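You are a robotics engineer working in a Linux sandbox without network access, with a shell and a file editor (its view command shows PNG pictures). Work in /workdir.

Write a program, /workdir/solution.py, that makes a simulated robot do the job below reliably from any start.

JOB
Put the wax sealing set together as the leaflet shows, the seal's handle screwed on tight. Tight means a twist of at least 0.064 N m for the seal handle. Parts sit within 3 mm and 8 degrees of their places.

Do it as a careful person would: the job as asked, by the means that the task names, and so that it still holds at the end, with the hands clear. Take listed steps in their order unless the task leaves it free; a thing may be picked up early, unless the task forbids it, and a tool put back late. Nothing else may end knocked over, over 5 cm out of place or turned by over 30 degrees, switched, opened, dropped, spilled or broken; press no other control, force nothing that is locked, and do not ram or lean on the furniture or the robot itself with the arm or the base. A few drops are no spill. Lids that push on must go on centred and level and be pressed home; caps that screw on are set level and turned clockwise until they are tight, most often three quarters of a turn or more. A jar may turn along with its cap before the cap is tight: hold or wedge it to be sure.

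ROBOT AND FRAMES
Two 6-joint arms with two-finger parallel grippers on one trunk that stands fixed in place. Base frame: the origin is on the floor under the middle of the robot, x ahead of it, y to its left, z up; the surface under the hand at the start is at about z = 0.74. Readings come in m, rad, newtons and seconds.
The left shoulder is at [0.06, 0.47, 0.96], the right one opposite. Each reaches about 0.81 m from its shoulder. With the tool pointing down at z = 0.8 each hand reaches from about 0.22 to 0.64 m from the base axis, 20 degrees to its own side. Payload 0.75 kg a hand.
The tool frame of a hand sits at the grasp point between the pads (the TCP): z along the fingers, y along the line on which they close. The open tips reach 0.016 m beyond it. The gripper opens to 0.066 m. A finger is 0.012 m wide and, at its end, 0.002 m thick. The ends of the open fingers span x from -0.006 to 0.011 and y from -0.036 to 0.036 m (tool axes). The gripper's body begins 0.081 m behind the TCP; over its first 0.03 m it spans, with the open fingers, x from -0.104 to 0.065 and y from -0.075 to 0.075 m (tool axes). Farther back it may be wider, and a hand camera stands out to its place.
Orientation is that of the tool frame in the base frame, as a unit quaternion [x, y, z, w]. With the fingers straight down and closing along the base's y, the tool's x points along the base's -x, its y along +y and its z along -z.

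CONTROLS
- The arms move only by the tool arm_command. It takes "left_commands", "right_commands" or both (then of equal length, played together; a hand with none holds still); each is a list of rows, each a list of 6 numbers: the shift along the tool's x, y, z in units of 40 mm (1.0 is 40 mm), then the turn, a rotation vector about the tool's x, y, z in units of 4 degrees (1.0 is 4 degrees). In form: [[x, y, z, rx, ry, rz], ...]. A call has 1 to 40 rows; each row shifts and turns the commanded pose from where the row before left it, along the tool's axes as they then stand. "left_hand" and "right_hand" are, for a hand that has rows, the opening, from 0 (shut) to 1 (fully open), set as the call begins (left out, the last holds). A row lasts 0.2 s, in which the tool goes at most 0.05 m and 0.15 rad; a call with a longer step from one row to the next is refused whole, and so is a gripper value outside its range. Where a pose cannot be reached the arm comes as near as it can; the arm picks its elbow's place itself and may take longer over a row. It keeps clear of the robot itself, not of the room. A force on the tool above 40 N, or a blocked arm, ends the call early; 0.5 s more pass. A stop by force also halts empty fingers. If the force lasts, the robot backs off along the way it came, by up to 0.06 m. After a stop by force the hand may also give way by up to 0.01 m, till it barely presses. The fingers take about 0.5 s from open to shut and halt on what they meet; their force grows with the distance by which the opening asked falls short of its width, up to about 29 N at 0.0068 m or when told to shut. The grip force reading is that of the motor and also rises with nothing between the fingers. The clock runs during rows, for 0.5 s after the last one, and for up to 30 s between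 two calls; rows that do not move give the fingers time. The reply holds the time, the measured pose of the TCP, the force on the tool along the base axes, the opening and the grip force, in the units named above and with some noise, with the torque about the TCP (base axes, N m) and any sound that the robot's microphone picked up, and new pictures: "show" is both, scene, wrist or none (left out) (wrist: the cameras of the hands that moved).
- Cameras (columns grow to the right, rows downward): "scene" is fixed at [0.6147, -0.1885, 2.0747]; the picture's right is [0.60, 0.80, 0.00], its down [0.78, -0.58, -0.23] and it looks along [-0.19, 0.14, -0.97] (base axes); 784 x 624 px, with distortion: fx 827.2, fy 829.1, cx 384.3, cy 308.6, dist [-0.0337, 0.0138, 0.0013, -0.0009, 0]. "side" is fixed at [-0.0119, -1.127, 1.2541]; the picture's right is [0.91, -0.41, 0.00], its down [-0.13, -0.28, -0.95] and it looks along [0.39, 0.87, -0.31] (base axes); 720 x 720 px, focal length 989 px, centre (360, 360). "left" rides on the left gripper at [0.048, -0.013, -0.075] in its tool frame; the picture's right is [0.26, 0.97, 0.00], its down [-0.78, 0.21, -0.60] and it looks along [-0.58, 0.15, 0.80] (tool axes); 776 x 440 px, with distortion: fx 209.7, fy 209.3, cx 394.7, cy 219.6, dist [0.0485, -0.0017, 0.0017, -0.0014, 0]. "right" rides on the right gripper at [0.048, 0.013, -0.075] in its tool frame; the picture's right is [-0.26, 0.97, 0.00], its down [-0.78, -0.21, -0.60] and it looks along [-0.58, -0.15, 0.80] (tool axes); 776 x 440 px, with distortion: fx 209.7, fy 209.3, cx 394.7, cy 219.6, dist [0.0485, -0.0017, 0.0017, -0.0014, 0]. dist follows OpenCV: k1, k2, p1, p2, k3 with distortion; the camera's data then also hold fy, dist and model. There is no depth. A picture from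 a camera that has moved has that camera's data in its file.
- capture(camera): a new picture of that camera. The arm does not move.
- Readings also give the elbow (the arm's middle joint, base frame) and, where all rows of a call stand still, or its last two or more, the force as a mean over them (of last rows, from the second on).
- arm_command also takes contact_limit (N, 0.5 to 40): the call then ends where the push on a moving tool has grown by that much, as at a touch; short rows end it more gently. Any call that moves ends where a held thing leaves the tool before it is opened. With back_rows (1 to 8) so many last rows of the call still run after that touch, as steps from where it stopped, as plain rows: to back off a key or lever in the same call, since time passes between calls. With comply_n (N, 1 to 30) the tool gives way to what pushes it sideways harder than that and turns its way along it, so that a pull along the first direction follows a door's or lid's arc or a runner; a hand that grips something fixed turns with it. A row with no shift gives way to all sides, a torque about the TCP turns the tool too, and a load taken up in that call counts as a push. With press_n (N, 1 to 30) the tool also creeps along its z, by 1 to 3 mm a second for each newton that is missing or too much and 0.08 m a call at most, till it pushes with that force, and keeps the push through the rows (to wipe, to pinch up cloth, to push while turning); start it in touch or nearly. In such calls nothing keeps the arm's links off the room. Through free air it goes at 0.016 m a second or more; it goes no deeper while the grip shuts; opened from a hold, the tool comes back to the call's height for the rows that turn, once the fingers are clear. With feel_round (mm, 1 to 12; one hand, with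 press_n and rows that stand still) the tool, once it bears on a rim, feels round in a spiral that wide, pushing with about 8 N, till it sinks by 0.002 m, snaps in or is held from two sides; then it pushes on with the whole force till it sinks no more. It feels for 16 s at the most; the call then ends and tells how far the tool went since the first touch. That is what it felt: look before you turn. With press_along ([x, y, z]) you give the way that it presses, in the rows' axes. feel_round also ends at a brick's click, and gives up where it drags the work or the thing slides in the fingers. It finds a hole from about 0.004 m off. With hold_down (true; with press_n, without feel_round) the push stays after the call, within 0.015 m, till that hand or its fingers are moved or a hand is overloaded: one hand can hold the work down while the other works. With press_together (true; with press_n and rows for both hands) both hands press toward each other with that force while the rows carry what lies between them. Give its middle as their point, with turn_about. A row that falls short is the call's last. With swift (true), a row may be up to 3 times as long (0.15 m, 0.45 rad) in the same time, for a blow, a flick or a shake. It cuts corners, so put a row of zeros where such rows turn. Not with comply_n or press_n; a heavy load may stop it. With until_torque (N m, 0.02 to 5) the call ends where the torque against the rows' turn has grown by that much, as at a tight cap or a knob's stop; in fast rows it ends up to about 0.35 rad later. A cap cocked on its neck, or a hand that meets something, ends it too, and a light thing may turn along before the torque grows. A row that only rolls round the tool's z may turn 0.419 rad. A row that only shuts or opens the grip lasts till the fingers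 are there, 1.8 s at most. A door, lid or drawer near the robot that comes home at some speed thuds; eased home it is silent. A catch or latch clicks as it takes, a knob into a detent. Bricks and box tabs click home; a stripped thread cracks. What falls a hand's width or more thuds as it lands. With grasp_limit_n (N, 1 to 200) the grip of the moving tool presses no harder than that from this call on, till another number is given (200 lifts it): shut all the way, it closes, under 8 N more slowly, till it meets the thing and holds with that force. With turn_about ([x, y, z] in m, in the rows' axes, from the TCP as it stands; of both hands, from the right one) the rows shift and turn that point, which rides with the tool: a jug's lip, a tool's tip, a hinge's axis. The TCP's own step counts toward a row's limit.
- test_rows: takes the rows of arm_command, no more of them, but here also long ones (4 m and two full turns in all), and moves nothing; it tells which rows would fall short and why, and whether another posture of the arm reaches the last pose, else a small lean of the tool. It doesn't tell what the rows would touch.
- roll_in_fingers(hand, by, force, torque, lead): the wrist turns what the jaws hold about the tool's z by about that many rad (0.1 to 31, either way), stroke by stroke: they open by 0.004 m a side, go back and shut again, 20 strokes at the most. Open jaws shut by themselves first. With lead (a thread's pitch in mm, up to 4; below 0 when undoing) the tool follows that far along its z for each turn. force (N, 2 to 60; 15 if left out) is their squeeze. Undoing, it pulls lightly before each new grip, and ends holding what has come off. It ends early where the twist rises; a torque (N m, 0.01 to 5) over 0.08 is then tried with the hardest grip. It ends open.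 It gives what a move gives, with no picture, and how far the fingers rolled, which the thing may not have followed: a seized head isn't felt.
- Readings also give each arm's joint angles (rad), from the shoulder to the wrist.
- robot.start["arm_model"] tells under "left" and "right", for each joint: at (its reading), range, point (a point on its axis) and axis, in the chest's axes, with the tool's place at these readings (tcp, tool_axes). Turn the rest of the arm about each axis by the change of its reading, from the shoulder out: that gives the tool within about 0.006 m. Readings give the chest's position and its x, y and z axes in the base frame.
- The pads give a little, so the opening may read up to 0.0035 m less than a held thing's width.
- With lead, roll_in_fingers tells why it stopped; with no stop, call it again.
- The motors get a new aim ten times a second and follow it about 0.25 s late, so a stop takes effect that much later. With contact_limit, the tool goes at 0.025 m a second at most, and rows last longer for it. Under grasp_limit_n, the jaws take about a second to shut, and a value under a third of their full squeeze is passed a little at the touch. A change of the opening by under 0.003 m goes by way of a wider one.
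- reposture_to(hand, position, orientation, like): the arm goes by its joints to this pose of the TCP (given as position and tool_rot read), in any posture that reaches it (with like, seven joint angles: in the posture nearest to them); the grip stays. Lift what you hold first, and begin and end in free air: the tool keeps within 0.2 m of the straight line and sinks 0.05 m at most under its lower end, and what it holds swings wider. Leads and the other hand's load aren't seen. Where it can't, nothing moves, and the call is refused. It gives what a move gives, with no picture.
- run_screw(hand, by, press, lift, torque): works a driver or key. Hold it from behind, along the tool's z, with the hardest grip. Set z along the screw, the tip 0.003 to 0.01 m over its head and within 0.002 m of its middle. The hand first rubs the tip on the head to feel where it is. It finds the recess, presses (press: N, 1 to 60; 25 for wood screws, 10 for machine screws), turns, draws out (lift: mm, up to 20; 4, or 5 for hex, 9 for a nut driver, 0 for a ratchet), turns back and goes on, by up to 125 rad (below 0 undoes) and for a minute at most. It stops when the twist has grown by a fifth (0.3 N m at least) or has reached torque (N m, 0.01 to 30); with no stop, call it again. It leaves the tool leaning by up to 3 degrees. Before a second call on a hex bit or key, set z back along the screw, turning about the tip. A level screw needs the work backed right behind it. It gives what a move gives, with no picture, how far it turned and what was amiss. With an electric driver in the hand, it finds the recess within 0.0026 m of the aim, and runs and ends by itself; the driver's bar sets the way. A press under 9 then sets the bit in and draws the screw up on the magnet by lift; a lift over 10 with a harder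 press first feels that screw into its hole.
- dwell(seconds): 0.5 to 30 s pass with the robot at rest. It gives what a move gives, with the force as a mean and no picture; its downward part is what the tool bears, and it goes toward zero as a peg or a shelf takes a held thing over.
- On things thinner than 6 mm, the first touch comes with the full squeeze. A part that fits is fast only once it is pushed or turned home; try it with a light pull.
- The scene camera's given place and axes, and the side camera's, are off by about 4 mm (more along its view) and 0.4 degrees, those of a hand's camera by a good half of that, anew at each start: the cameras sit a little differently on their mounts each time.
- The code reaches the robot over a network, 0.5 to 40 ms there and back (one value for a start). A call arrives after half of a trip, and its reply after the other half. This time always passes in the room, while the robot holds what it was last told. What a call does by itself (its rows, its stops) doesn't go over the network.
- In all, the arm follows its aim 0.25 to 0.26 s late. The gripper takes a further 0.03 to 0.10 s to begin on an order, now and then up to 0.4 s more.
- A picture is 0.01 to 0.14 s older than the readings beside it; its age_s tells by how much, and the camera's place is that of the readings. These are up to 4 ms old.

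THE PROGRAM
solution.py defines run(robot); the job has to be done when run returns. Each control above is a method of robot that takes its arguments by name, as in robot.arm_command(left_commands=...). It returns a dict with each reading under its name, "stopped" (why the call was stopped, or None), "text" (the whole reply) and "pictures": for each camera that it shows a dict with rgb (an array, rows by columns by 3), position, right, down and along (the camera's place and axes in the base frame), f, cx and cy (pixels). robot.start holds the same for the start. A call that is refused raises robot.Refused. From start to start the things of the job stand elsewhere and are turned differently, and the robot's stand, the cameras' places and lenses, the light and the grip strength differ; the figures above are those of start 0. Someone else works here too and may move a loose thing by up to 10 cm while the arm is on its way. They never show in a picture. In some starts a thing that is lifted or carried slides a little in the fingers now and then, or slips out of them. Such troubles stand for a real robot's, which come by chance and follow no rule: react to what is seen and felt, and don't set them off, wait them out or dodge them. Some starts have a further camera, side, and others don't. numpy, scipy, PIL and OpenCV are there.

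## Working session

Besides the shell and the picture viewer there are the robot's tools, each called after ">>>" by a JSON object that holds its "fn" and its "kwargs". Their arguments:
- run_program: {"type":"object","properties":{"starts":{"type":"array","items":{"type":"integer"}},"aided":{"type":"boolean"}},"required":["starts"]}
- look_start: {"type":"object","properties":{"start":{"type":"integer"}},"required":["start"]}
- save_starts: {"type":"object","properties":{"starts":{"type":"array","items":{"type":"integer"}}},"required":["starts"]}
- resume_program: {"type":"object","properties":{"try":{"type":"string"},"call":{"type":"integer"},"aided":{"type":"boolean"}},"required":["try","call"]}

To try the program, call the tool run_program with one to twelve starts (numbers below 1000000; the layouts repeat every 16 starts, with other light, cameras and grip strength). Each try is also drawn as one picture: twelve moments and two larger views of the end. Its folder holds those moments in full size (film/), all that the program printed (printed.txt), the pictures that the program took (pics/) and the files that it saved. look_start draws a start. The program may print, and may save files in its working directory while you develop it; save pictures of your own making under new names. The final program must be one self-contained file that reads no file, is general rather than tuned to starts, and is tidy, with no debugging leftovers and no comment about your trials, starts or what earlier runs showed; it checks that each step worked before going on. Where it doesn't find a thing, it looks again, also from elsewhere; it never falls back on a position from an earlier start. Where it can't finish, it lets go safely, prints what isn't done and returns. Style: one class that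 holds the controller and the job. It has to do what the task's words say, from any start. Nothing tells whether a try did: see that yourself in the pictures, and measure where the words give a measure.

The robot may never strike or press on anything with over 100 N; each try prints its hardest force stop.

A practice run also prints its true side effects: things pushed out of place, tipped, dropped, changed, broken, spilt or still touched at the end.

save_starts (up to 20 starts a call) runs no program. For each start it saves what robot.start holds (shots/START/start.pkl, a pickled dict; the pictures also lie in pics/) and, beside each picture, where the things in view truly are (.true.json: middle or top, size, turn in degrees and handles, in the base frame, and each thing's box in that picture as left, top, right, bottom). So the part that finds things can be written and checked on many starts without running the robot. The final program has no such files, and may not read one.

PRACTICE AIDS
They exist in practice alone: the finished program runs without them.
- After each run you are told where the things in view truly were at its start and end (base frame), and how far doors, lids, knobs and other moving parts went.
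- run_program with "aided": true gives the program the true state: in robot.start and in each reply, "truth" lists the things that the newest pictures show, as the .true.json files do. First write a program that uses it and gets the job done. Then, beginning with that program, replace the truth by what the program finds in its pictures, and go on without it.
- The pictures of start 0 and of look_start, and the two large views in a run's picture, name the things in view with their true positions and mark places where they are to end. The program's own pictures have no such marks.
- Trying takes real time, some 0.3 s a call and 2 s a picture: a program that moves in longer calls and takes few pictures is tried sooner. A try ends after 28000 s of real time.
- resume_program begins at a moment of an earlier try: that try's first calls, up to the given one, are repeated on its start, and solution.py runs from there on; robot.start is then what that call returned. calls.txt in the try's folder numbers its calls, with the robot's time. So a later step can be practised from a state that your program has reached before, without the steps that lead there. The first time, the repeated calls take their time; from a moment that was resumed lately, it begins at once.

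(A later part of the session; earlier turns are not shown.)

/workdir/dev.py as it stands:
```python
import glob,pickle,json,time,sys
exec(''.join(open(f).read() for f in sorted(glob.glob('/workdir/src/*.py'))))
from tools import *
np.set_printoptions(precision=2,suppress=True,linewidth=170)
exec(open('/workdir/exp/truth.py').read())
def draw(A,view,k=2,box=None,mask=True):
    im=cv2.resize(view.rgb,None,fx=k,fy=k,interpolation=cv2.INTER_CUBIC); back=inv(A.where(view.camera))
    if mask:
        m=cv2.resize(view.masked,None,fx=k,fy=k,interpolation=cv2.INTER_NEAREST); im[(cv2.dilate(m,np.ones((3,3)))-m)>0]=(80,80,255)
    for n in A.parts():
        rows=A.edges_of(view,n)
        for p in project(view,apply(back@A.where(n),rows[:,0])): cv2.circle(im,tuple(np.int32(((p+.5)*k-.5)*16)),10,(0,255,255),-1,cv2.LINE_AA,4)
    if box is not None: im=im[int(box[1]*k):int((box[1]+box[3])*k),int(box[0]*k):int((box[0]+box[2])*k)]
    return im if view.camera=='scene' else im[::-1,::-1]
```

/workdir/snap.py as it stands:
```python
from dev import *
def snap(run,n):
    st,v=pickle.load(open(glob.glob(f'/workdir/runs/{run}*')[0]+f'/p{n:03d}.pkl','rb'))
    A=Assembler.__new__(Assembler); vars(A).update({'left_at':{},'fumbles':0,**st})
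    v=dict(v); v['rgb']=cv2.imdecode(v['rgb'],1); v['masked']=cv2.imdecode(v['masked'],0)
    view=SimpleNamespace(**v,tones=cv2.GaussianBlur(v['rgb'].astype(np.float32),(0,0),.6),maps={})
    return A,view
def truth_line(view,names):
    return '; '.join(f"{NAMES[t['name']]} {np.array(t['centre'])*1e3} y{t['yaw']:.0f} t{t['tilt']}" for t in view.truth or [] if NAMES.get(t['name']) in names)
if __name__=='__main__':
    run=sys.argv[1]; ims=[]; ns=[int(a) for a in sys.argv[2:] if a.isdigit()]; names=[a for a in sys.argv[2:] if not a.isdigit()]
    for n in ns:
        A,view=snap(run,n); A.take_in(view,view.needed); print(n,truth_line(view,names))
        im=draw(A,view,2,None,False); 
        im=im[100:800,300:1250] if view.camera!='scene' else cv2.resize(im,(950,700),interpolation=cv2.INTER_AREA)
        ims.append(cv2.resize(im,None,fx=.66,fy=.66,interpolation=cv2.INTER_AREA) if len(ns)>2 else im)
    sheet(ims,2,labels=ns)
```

```bash
cd /workdir; export OMP_NUM_THREADS=1 OPENBLAS_NUM_THREADS=1; sed -n '/>put head board/,/>screw/p' runs/031_start111/log.txt | grep -E "P[0-9]+ |on board|^>" | cut -c1-165 | head -34; awk '/>screw/{n++} n==1' runs/031_start111/log.txt | sed -n '/P89 /,/P93 /p' | cut -c1-120;  python snap.py 031_start111 78 88 90 91 92 93 head handle
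```

```text
  P73 #414 spo/314:71 hea/133:90 rin/106:92 boa/89:93 pil3/51:88
    held head [ 2.5  0.1 23.7] ax[ 0.6 -0.1] yaw-90.6 on board [53.4  1.4 34.2] ax[ 0.3 -0.9] yaw0.2 w 0.023
  P74 #417 spo/239:71 boa/179:95 hea/125:84+74 rin/72:83 pil3/48:96
    held head [ 2.4  0.2 23.7] ax[ 1.  -0.1] yaw-90.5 on board [53.5 -2.2 20.8] ax[ 0.1 -0.2] yaw-0.1 w 0.023
  P75 #421 spo/222:69 boa/180:93 hea/133:92 rin/65:80 pil3/50:92
    held head [ 2.5  0.2 23.6] ax[ 0.9 -0.2] yaw-90.5 on board [54.9 -0.3 17.9] ax[ 0.3 -0.2] yaw-0.2 w 0.023
  P76 #431 boa/184:96 spo/172:63 hea/96:89+88 pil3/50:90 rin/48:88
    held head [ 2.5 -0.  23.5] ax[1.1 0.1] yaw-90.3 on board [53.6  1.  10. ] ax[-0.4 -0.7] yaw0.2 w 0.023
  P77 #436 spo/243:69 hea/150:89+90 boa/108:92 rin/80:88 pil3/48:90
     head on board [53.5  0.5 10.4] ax[0.1 0.4] yaw-0.3 
>fit handle  #436 t632/1043
  P78 #441 boa/106:99 han/79:91 rac/73:99 hea/40:72
  P79 #444 han/115:81+83 rac/61:87 boa/49:98
  P80 #447 han/229:94 boa/55:98 rac/38:95
  P81 #455 han/162:96 rac/74:97
    held handle [ 6.   0.9 59.2] ax[-4.9 -1. ] yaw-150.2 on board [ 166.3 -107.4   21.2] ax[0.9 0.5] yaw80.7 w 0.0225
  P82 #459 boa/168:96 han/160:91 rac/147:99 spo/84:82 hea/68:76 rin/42:83 pil3/33:82
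    held handle [ 6.   1.  59.2] ax[-4.9 -1.1] yaw-150.3 on board [56.7  0.3 47.6] ax[-0.  -0.1] yaw104.3 w 0.0225
  P83 #462 boa/164:99 han/160:83+81 rac/141:99 spo/74:85 hea/60:92 rin/32:81 pil3/28:79
    held handle [ 6.   0.9 59.3] ax[-5. -1.] yaw-150.3 on board [54.5 -0.9 39.5] ax[-0.3  0. ] yaw105.0 w 0.0225
  P84 #470 boa/163:98 han/160:85+83 rac/139:99 spo/72:86 hea/61:89 pil3/27:81 rin/20:75
    held handle [ 6.   0.9 59.4] ax[-5. -1.] yaw-150.3 on board [54.7 -0.1 33. ] ax[-0.1  0.3] yaw105.1 w 0.0225
  P85 #481 boa/163:96 han/160:91 rac/140:98 spo/140:81 hea/60:80 pil3/27:89
    held handle [ 6.9  0.9 59.6] ax[-6.3 -1. ] yaw-148.6 on board [54.1  0.9 26.8] ax[-0.6  0.6] yaw103.4 w 0.0224
  P86 #486 boa/193:97 rac/149:100 han/115:75 han/115:75+77 spo/75:87 rin/62:92 hea/59:85 pil3/26:77
     handle on board [54.3  0.5 27. ] ax[-0.   0.3] yaw101.6 board [507.6 -59.7 740.2] ax[-0.1 -0.1] yaw-84.0
>screw  #486 t687/1141
 P89 #514 han/227:79+81 boa/196:99 rac/154:97 spo/142:80 rin/113:96 hea/47:83 pil3/29:90
    handle on board [54.8 -0.  27. ] ax[-0.3  0.1] yaw99.1 board [507.8 -59.7 740.2] ax[-0.1 -0.1] yaw-83.9
 >settle right [ 513.5 -114.3  827.2]/-52/180 [0. 0. 8.] across=1 height=3 turn=2 #514 t732/1211
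  c [-0.9  0.7  0.3] went [-0.6  0.  -1.3] F [-1.1 -2.3  0.9]
  c [-0.5  0.7  1.2] went [-1.2  0.3 -2.2] F [3.9 3.2 1.3]
  c [0.4 0.5 2.8] went [0.  0.1 1.5] F [-5.8 -5.8  1.1]
 >stroke right 36 3  #517 t735/1213
  s [-0.4 -0.9  0.4 -0.1  0.  -0.3] Fz 4.3 Tz -0 w 0.0224
  s [-0.4 -0.7  0.5 -0.1  0.  -0.2] Fz 9.4 Tz -7 w 0.0224
  s [-0.2 -0.4  0.5 -0.   0.1  0.1] Fz 8.4 Tz 14 w 0.0224
  s [-0.1 -0.2  0.5  0.1  0.1 -0.1] Fz 7.5 Tz -33 w 0.0224
  s [ 0.1  0.1  0.6 -0.   0.1  0.2] Fz 4.4 Tz -33 w 0.0224
  s [ 0.5  0.4  0.9  0.  -0.1 -0. ] Fz 7.3 Tz -36 w 0.0224
  s [ 0.8  0.4  0.9  0.  -0.1  0. ] Fz 2.7 Tz -36 w 0.0224
  s [ 0.8  0.1  1.   0.3 -0.4 -0.1] Fz 4.0 Tz -16 w 0.0223
  s [ 0.1 -0.1  1.3  0.1 -0.1  0.1] Fz 11.5 Tz -14 w 0.0223
  s [ 0.2 -0.2  1.3  0.   0.1 -0.2] Fz 7.5 Tz 14 w 0.0223
  s [ 0.5 -0.3  1.2  0.   0.  -0.2] Fz 3.8 Tz -37 w 0.0223
  s [ 0.7 -0.3  1.3  0.2 -0.1 -0. ] Fz 2.2 Tz -14 w 0.0223
 <stroke False
 P90 #535 han/230:90+90 boa/203:98 rac/156:97 spo/137:80 rin/109:97 hea/47:72 pil3/25:92
    handle on board [54.2  0.2 26.6] ax[-0.2  0.1] yaw99.3 board [507.6 -59.5 740.2] ax[-0.1 -0.1] yaw-83.9
 >settle right [ 513.6 -113.4  826.8]/-52/180 [0. 0. 8.] across=1 height=3 turn=2 #535 t764/1260
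  c [0.7 1.4 2.8] went [-0.9  0.6 -0.1] F [-10.7  -9.7  -1.1]
  c [1.3 1.  2.9] went [1.5 0.6 2.3] F [-11.3  -9.8  -1.2]
 >stroke right 36 3  #537 t767/1262
  s [-0.2  0.  -0.3  0.1 -0.1 -0.3] Fz 5.5 Tz -45 w 0.0226
  s [-0.3 -0.  -0.2  0.  -0.1 -0.2] Fz 3.9 Tz -70 w 0.0226
  s [-0.1 -0.1 -0.2 -0.  -0.1 -0.1] Fz 4.2 Tz -54 w 0.0226
  s [ 0.4 -0.1 -0.1 -0.   0.   0.1] Fz 4.1 Tz -30 w 0.0226
  s [ 0.5 -0.1 -0.1  0.   0.  -0.2] Fz 5.1 Tz -23 w 0.0226
  s [ 0.4 -0.1 -0.  -0.1 -0.2  0.3] Fz 2.0 Tz -6 w 0.0226
  s [ 0.  -0.2 -0.1  0.2 -0.1  0. ] Fz 1.3 Tz -40 w 0.0226
  s [-0.2 -0.3  0.3 -0.   0.   0. ] Fz 7.3 Tz -55 w 0.0226
  s [ 0.  -0.2  0.1 -0.1 -0.1  0.2] Fz 0.6 Tz -38 w 0.0226
  s [ 0.1 -0.2  0.2 -0.   0.   0.1] Fz 1.5 Tz -36 w 0.0226
  s [ 0.2 -0.4  0.5  0.1 -0.1 -0. ] Fz 9.6 Tz -11 w 0.0226
  s [ 0.4 -0.3  0.4  0.  -0.   0.1] Fz 3.4 Tz -19 w 0.0226
 <stroke False
 P91 #555 han/233:61 han/233:58+58+59+58(9mm) boa/198:51 boa/198:51+97(8mmW) rac/152:98 spo/141:77 rin/113:95 hea/45:53 
    handle on board [54.6  0.1 24.4] ax[ 0.3 -0.1] yaw99.7 board [507.5 -58.  740.5] ax[-0.3  0.1] yaw-83.7
 >settle right [ 513.5 -112.2  825. ]/-52/180 [0. 0. 8.] across=1 height=3 turn=2 #555 t796/1306
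  c [-0.4  0.8 -0.9] went [ 0.7  1.5 -0.1] F [6.4 5.6 1.5]
  c [-0.9 -0.3 -0.8] went [-1.9 -0.5 -1.5] F [-8.  -6.4 -1.2]
 >stroke right 36 2  #557 t799/1308
  s [ 0.1 -0.2  0.5 -0.1  0.1 -0.5] Fz 7.0 Tz -43 w 0.0222
  s [ 0.3 -0.2  0.9 -0.2 -0.2 -0.2] Fz 6.1 Tz -32 w 0.0222
  s [-0.4  0.3  1.2 -0.1 -0.1  0.1] Fz 7.2 Tz -54 w 0.0218
  s [-0.7  0.7  1.2  0.1 -0.  -0.1] Fz 7.6 Tz -28 w 0.0217
  s [-0.7  1.   1.1  0.2  0.2 -0. ] Fz 10.4 Tz -52 w 0.0217
  s [-0.5  1.3  0.9  0.1  0.  -0. ] Fz 9.7 Tz -72 w 0.0217
  s [-0.1  1.4  0.5  0.2 -0.1  0.2] Fz 4.3 Tz -55 w 0.0217
  s [-0.1  1.3  0.4  0.1  0.1 -0.1] Fz 10.0 Tz -46 w 0.0218
  s [ 0.3  1.  -0.2  0.  -0.1  0.1] Fz 11.4 Tz -77 w 0.0218
  s [ 0.4  0.3 -0.8  0.   0.1  0.1] Fz 9.1 Tz -77 w 0.0218
  s [-0.1 -0.6 -1.2  0.  -0.1 -0.2] Fz 7.8 Tz -81 w 0.0218
  s [-1.1 -1.6 -1.5 -0.3  0.2 -0. ] Fz 8.8 Tz 5 w 0.0218
  s [-0.7 -1.7 -1.7 -0.2  0.1 -0.1] Fz 9.3 Tz -56 w 0.0218
  s [-0.2 -1.6 -1.8 -0.2  0.1  0.2] Fz 9.7 Tz -7 w 0.0219
  s [ 0.1 -1.8 -2.1 -0.2  0.1 -0. ] Fz 11.2 Tz -49 w 0.0219
  s [ 0.6 -1.6 -2.1 -0.3  0.2 -0.2] Fz 11.6 Tz -29 w 0.0219
  s [ 1.5 -0.9 -2.2 -0.1 -0.2 -0.3] Fz 6.4 Tz -25 w 0.0219
  s [ 2.1 -0.4 -2.4  0.1 -0.4 -0.2] Fz 3.7 Tz -62 w 0.0219
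 <stroke False
 P92 #581 han/230:80+74(3mm) boa/186:98(3mm) rac/152:98 spo/141:82 rin/112:96 hea/47:68 pil3/27:89
    handle on board [52.7 -1.5 27.2] ax[0.8 2.2] yaw99.0 board [507.6 -58.8 740.5] ax[-0.2  0.2] yaw-83.9
 >settle right [ 511.7 -111.2  827.9]/-52/180 [0. 0. 8.] across=1 height=3 turn=2 #581 t833/1356
  c [-2.   0.8 -0.2] went [-0.8  1.6 -1. ] F [5.9 5.8 1.2]
  c [-1.4 -0.3  0.5] went [-1.  -0.8 -1.2] F [7.2 5.4 0.6]
  c [-0.8  0.2  1.3] went [-2.  -0.3 -0. ] F [-11.7  -8.9  -0.4]
  c [0.6 0.4 1.4] went [-0.3 -0.1  0.2] F [-11.2  -9.7  -1.6]
  c [0.8 0.5 1.2] went [0.6 0.2 2.1] F [-3.8 -4.5  0. ]
 >stroke right 36 3  #586 t838/1360
  s [-1.2 -0.9  0.7 -0.4  0.5 -0.4] Fz 10.8 Tz -36 w 0.022
  s [ 1.6  0.2  0.4  0.3 -0.6 -0.1] Fz 3.0 Tz -11 w 0.022
  s [ 0.6 -1.   0.9  0.  -0.1  0. ] Fz 9.7 Tz 1 w 0.022
  s [ 0.4 -0.5  0.8  0.   0.  -0.1] Fz 7.2 Tz -47 w 0.022
  s [ 0.3 -0.3  1.1  0.  -0.1 -0. ] Fz 7.8 Tz -35 w 0.022
  s [-0.3 -0.2  1.4  0.1  0.  -0.2] Fz 7.7 Tz -47 w 0.022
  s [-0.8  0.2  1.4 -0.2  0.2  0.4] Fz 5.8 Tz -67 w 0.022
  s [-0.3  0.9  1.4 -0.   0.1  0.1] Fz 4.4 Tz -20 w 0.022
  s [ 0.3  1.2  1.3  0.3 -0.1 -0.2] Fz 4.5 Tz -53 w 0.022
  s [ 0.5  0.9  1.3  0.2 -0.2  0.1] Fz 3.6 Tz -53 w 0.022
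  s [-0.4 -0.4  1.6  0.1 -0.1 -0.2] Fz 8.1 Tz -85 w 0.022
  s [-0.1 -0.4  1.7 -0.  -0.2  0.3] Fz 8.0 Tz -16 w 0.022
 <stroke False
 P93 #604 han/227:74 han/227:74+79(4mm) boa/184:97(3mm) rac/151:99 spo/140:81 rin/112:99 hea/54:57 pil3/20:95
78 head [ 512. -113.  761.] y-174 t0; handle [ 418. -235.  773.] y20 t0
88 head [ 513. -113.  761.] y-174 t0; handle [ 513. -113.  801.] y43 t0
90 head [ 512. -113.  761.] y-175 t0; handle [ 512. -113.  800.] y45 t0
91 head [ 513. -113.  763.] y-176 t11; handle [ 513. -120.  800.] y-136 t11
92 head [ 510. -111.  765.] y170 t3; handle [ 512. -112.  803.] y52 t3
93 head [ 509. -108.  765.] y155 t1; handle [ 510. -109.  802.] y-128 t1
```

View /workdir/v/a.png

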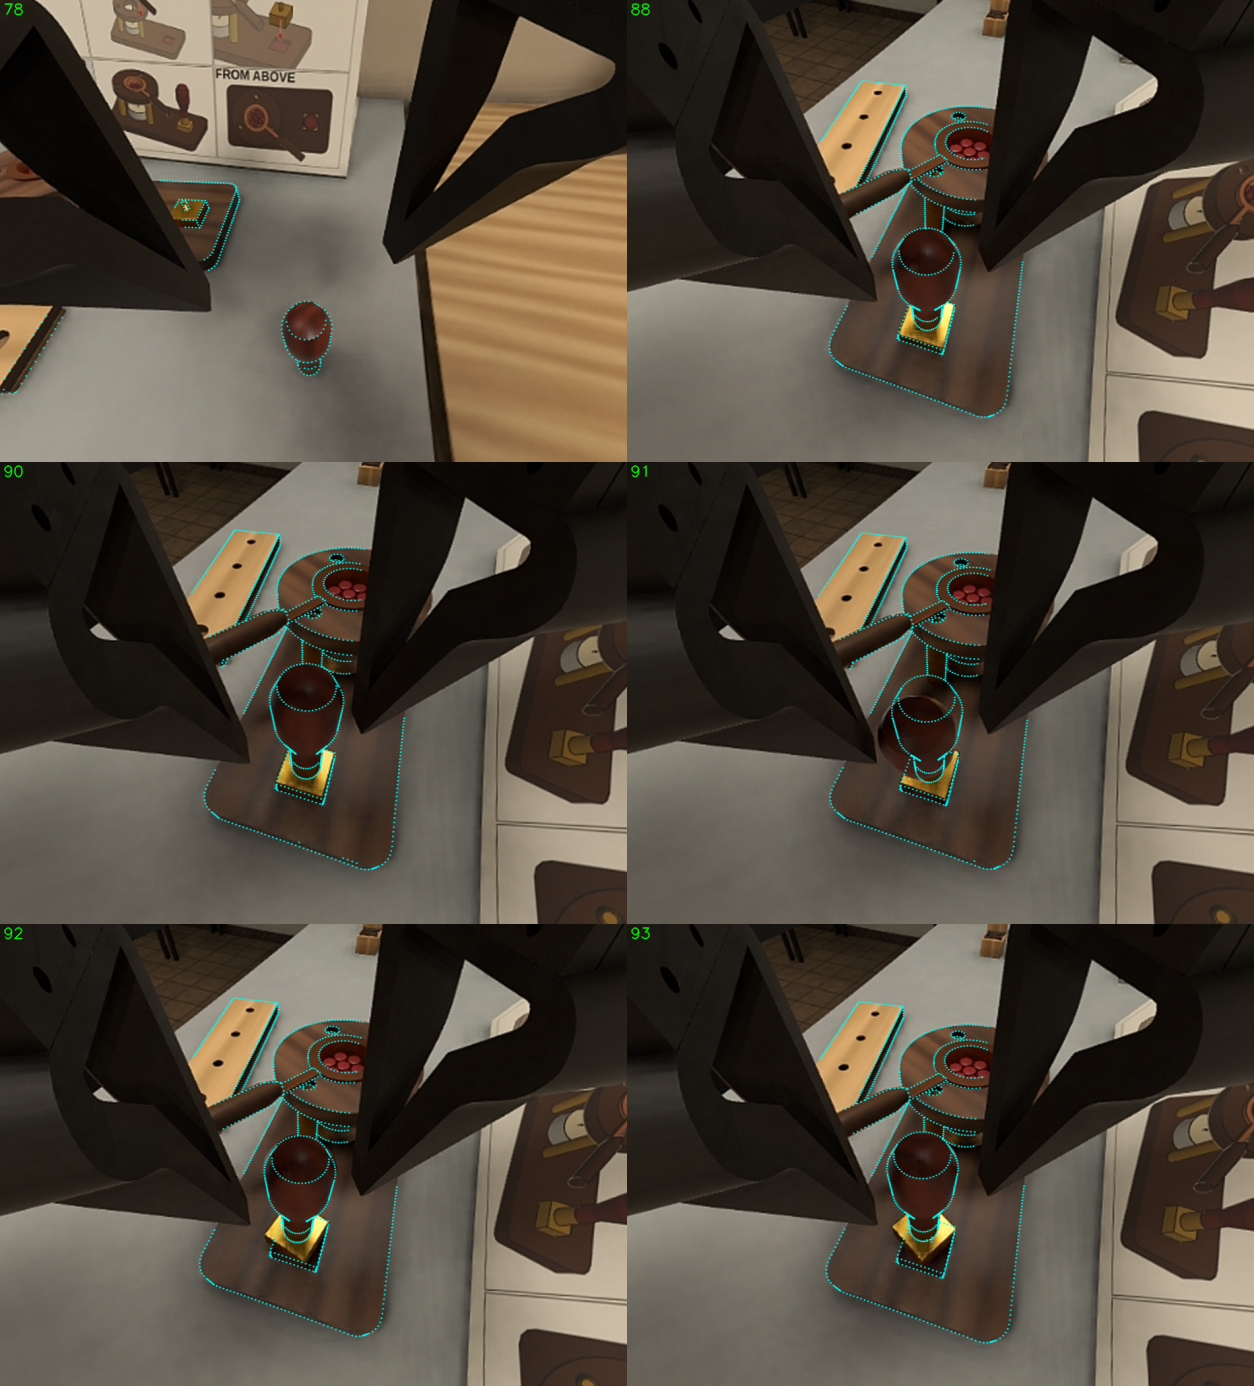

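```bash
cd /workdir && wc -l src/*.py && cat mk.sh && cat src/f_job.py
```

```text
  547 src/a_geo.py
  121 src/a_scene.py
  231 src/b_belief.py
  182 src/c_move.py
  166 src/d_find.py
  194 src/e_hand.py
  196 src/f_job.py
 1637 total
#!/bin/sh
cd /workdir; cat src/*.py exp/truth.py exp/log.py "$@" > solution.py; python -m py_compile solution.py

    # -------------------------------------------------------------- screwing

    def plan_strokes(self):
        """The hand, its grasp and its azimuths, in clockwise order, for the widest stroke about the handle."""
        at, obstacles, options = self.where("handle")[:3, 3], self.obstacles("handle"), []
        for hand, lean in product(SIDES, np.arange(0, 56, 5) * DEG):
            grasp = pointing(KNOB, 0, lean) @ pose(TIP - PAD)
            azimuths = bearing(hand, at) + np.arange(90, -91, -5) * DEG
            poses = np.array([flat(*at, azimuth) @ grasp for azimuth in azimuths])
            clear = [self.room(T, STROKE_OPENING, obstacles) > 0 for T in poses]
            free = (self.strain(hand, poses, 0.17) < AWKWARD) & clear
            for run in np.split(azimuths[free], np.flatnonzero(np.diff(np.flatnonzero(free)) > 1) + 1):
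                options.append((len(run) * (np.cos(lean) - 0.3), hand, grasp, run))
        _, hand, grasp, azimuths = max(options, key=lambda option: option[0])
        if len(azimuths) < 7:
            raise RuntimeError("no hand can turn the handle")
        return hand, grasp, azimuths

    def stroke(self, hand, steps, stride):
        """Grips the handle and turns it clockwise by steps of 5 degrees, pressing down; gives whether it gets firm."""
        start, axis, lag = self.where(hand), pose(self.where("handle")[:3, 3]), self.lag[hand].copy()
        self.grip(hand, 0)
        if not self.holds(hand, "handle"):
            raise RuntimeError("the fingers have missed the handle")
        made, twist = 0, 0.0
        while made < steps and twist < FIRM_TWIST:
            turns = range(made, min(steps, made + (stride if twist < FIRM_TWIST / 2 else 1)) + 1)
            goals = np.array([axis @ flat(0, 0, 0, -5 * DEG * k) @ inv(axis) @ start for k in turns])
            since, *path = self.readings_for(hand, goals)
            self.follow(hand, path, push=6, since=since)
            made, T = turns[-1], self.where(hand)
            twist = -forward(hand, self.joints[hand])[0][:3, 2] @ self.reply[hand + "_ft_torque"] - ROLL_FRICTION
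            if twist < FIRM_TWIST / 2:
                miss = self.miss(hand, goals[-1], PAD) * [1, 1, 0, 1, 1, 1]
                self.lag[hand] += 0.6 * np.linalg.solve(jacobian(hand, self.joints[hand], apply(T, PAD)), miss)
        self.turned += 5 * DEG * made
        self.lag[hand] = lag
        self.follow(hand, [self.joints[hand]])
        self.grip(hand, STROKE_OPENING)
        return twist >= FIRM_TWIST

    def screw(self):
        """Turns the handle down stroke by stroke, until two strokes in a row find it firm on the head."""
        hand, grasp, azimuths = self.plan_strokes()
        firm = 0

        def goal(azimuth):
            return flat(*self.where("handle")[:3, 3], azimuth) @ grasp

        self.park(OTHER[hand])
        self.travel(hand, raised(goal(azimuths[0]), 0.04), STROKE_OPENING)
        self.look(hand, "handle", "board")
        self.glide(hand, raised(goal(azimuths[0]), 0.003), 0.006)
        self.look(hand, "handle", "board")
        ahead = azimuths
        while not self.tight:
            if not self.seated("handle") or not self.seated("head"):
                raise RuntimeError("the seal has left its place")
            if firm > 3 or self.turned > 14 * np.pi:
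                raise RuntimeError("the handle does not screw down")
            self.settle(hand, goal(ahead[0]), PAD, across=1, height=3, turn=2)
            board, low = self.where("board"), self.local["handle"][2, 3] < HANDLE_HOME + 1.9 * MM
            firm = firm + 1 if self.stroke(hand, len(ahead) - 1, 1 if firm else 2 if low else 3) else 0
            self.loosen("handle", spread((0.4, 0.4, 0.7), 0.5))
            self.loosen("board", spread((1.5, 1.5, 0), (0, 0, 3)))
            ahead = azimuths[len(azimuths) // 3:][:9] if firm else azimuths
            now = np.argmin([norm(gap(self.where(hand), goal(azimuth))[3:]) for azimuth in azimuths])
            shares = np.linspace(0, 1, int(abs(ahead[0] - azimuths[now]) / (6 * DEG)) + 3)[1:]
            back = [raised(goal(azimuths[now] + s * (ahead[0] - azimuths[now])), 0.03 * s * (1 - s)) for s in shares]
            self.follow(hand, [self.readings_for(hand, T) for T in back], 1)
            self.look(hand, "handle", "board")
            firm += wrap(yaw_of(board) - yaw_of(self.where("board"))) > 5 * DEG
            self.tight = firm >= 2 and (self.local["handle"][2, 3] < HANDLE_HOME + 1.9 * MM or self.turned > 7 * np.pi)
        self.lift_clear(hand, "handle")
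        self.doubted = set(PARTS)

    # -------------------------------------------------------------- the job

    def seated(self, name):
        """Whether a part is believed to sit in its place on the board."""
        if name in self.lost or self.parent[name] != "board":
            return False
        kind = PARTS[name]
        off = inv(kind.seats[0]) @ self.local[name]
        lowest = HANDLE_HOME - kind.seats[0, 2, 3] if name == "handle" else 0
        return (norm(off[:2, 3]) < 3.2 * MM and lowest - 3 * MM < off[2, 3] < 2.4 * MM and tilt_of(off) < 4 * DEG
                and (kind.turns < 20 * DEG or abs(wrap(yaw_of(off), kind.turns)) < 6 * DEG))

    def undone(self):
        """The parts that are not in their places, in the leaflet's order; the farthest pillar goes first."""
        if "board" not in self.local:
            return list(PARTS)
        board = self.where("board")
        pillars = sorted(PILLARS, key=lambda name: -(board @ PARTS[name].seats[0])[0, 3])
        return [name for name in ("tealight", *pillars, "ring", "spoon", "head", "handle") if not self.seated(name)]

    def fit(self, name):
        """Brings a part to its place on the board, or a stage nearer where no hand can do that in one go."""
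        seats = PARTS[name].seats
        if self.parent[name] not in SIDES:
            plan = self.plan(name, self.where(name), self.where("board") @ seats)
            if plan.cost > 2.5 and (stopover := self.plan_stopover(name, self.where(name))).cost + 0.5 < plan.cost:
                if self.take(name, stopover):
                    self.put(name, None, stopover.place)
                return
            if plan.cost == np.inf:
                raise self.loss("out of the hands' reach", name)
            if not self.take(name, plan):
                return
        plan = self.plan(name, None, self.where("board") @ seats)
        if plan.cost == np.inf or self.fumbles >= 2:
            return self.set_down(name)
        self.put(name, "board", seats[plan.end])
        if name == "handle":
            self.turned, self.tight = 0.0, False
        elif self.seated(name):
            self.suppose(name, "board", flat(*seats[0, :3, 3], yaw_of(self.local[name])), spread((0.4, 0.4, 0.15), 0.7))

    def inspect(self):
        """Looks the work over, from both sides if need be; a part that plainly is not in its place counts as lost.

        A part that another one covers is judged by that one.
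        """
        unseen = {name for name in self.doubted if self.seated(name) and not (name in COVER and self.seated(COVER[name]))}
        for name in unseen:
            self.loosen(name, spread((0.5, 0.5, 0.1), 1))
        self.doubted = set()
        for hand in SIDES:
            if unseen and self.view_from(hand, raised(self.where("board"), 0.03)[:3, 3], 0.09):
                unseen -= set(self.look(hand, "board", wanted=unseen))
        self.lost |= unseen & self.doubted
        self.doubted = set()

    def recover(self):
        """After a failed step: frees the hands of what they do not really hold, lifts them, and looks anew."""
        for hand in SIDES:
            self.lag[hand] = SAG.copy()
            if (name := self.held(hand)) and not self.holds(hand, name):
                self.release(name, None)
                self.lost.add(name)
            elif name:
                self.lost.discard(name)
                self.fumbles += 1
            if not self.held(hand) and self.width(hand) < JAW - RELEASE:
                self.grip(hand, self.width(hand) + RELEASE)
            if (height := TABLE + 0.11 - apply(self.where(hand), TIP)[2]) > 0:
                self.glide(hand, raised(self.where(hand), height), 0.01)
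        self.survey()

    def advance(self):
        """Does the next thing that the job needs."""
        undone = self.undone()
        if self.lost:
            self.survey()
        elif hands := [hand for hand in SIDES if hand not in self.aligned]:
            self.align(hands[0])
        elif spare := [name for name in map(self.held, SIDES) if name and name not in undone[:1]]:
            self.set_down(spare[0])
        elif self.doubted and not any(map(self.held, SIDES)):
            self.inspect()
        elif undone:
            self.fit(undone[0])
        else:
            self.screw()

    def run(self):
        """Goes on step by step until the job is done, or until the troubles are too many or repeat."""
        failed, troubles = False, []
        for _ in range(60):
            done = self.tight and not (failed or self.lost or self.doubted or self.undone())
            if done or len(troubles) > 12 or troubles[-4:] == troubles[-1:] * 4 != []:
                break
            try:
                self.recover() if failed else self.advance()
                failed = False
            except (RuntimeError, ValueError, self.robot.Refused) as trouble:
                print("Step failed:", trouble)
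                failed, troubles = True, troubles + [str(trouble)]
        self.finish()

    def finish(self):
        """Lets go of what is still held, takes the hands away and tells what is not done."""
        for hand in SIDES:
            try:
                if name := self.held(hand):
                    self.set_down(name)
                self.park(hand)
            except (RuntimeError, ValueError, self.robot.Refused) as trouble:
                print(f"The {hand} hand could not withdraw:", trouble)
        undone = self.undone() + ["tightening the handle"] * (not self.tight)
        print("Not done: " + ", ".join(undone) if undone else "The set is together and the handle is tight.")


def run(robot):
    Assembler(robot).run()
```

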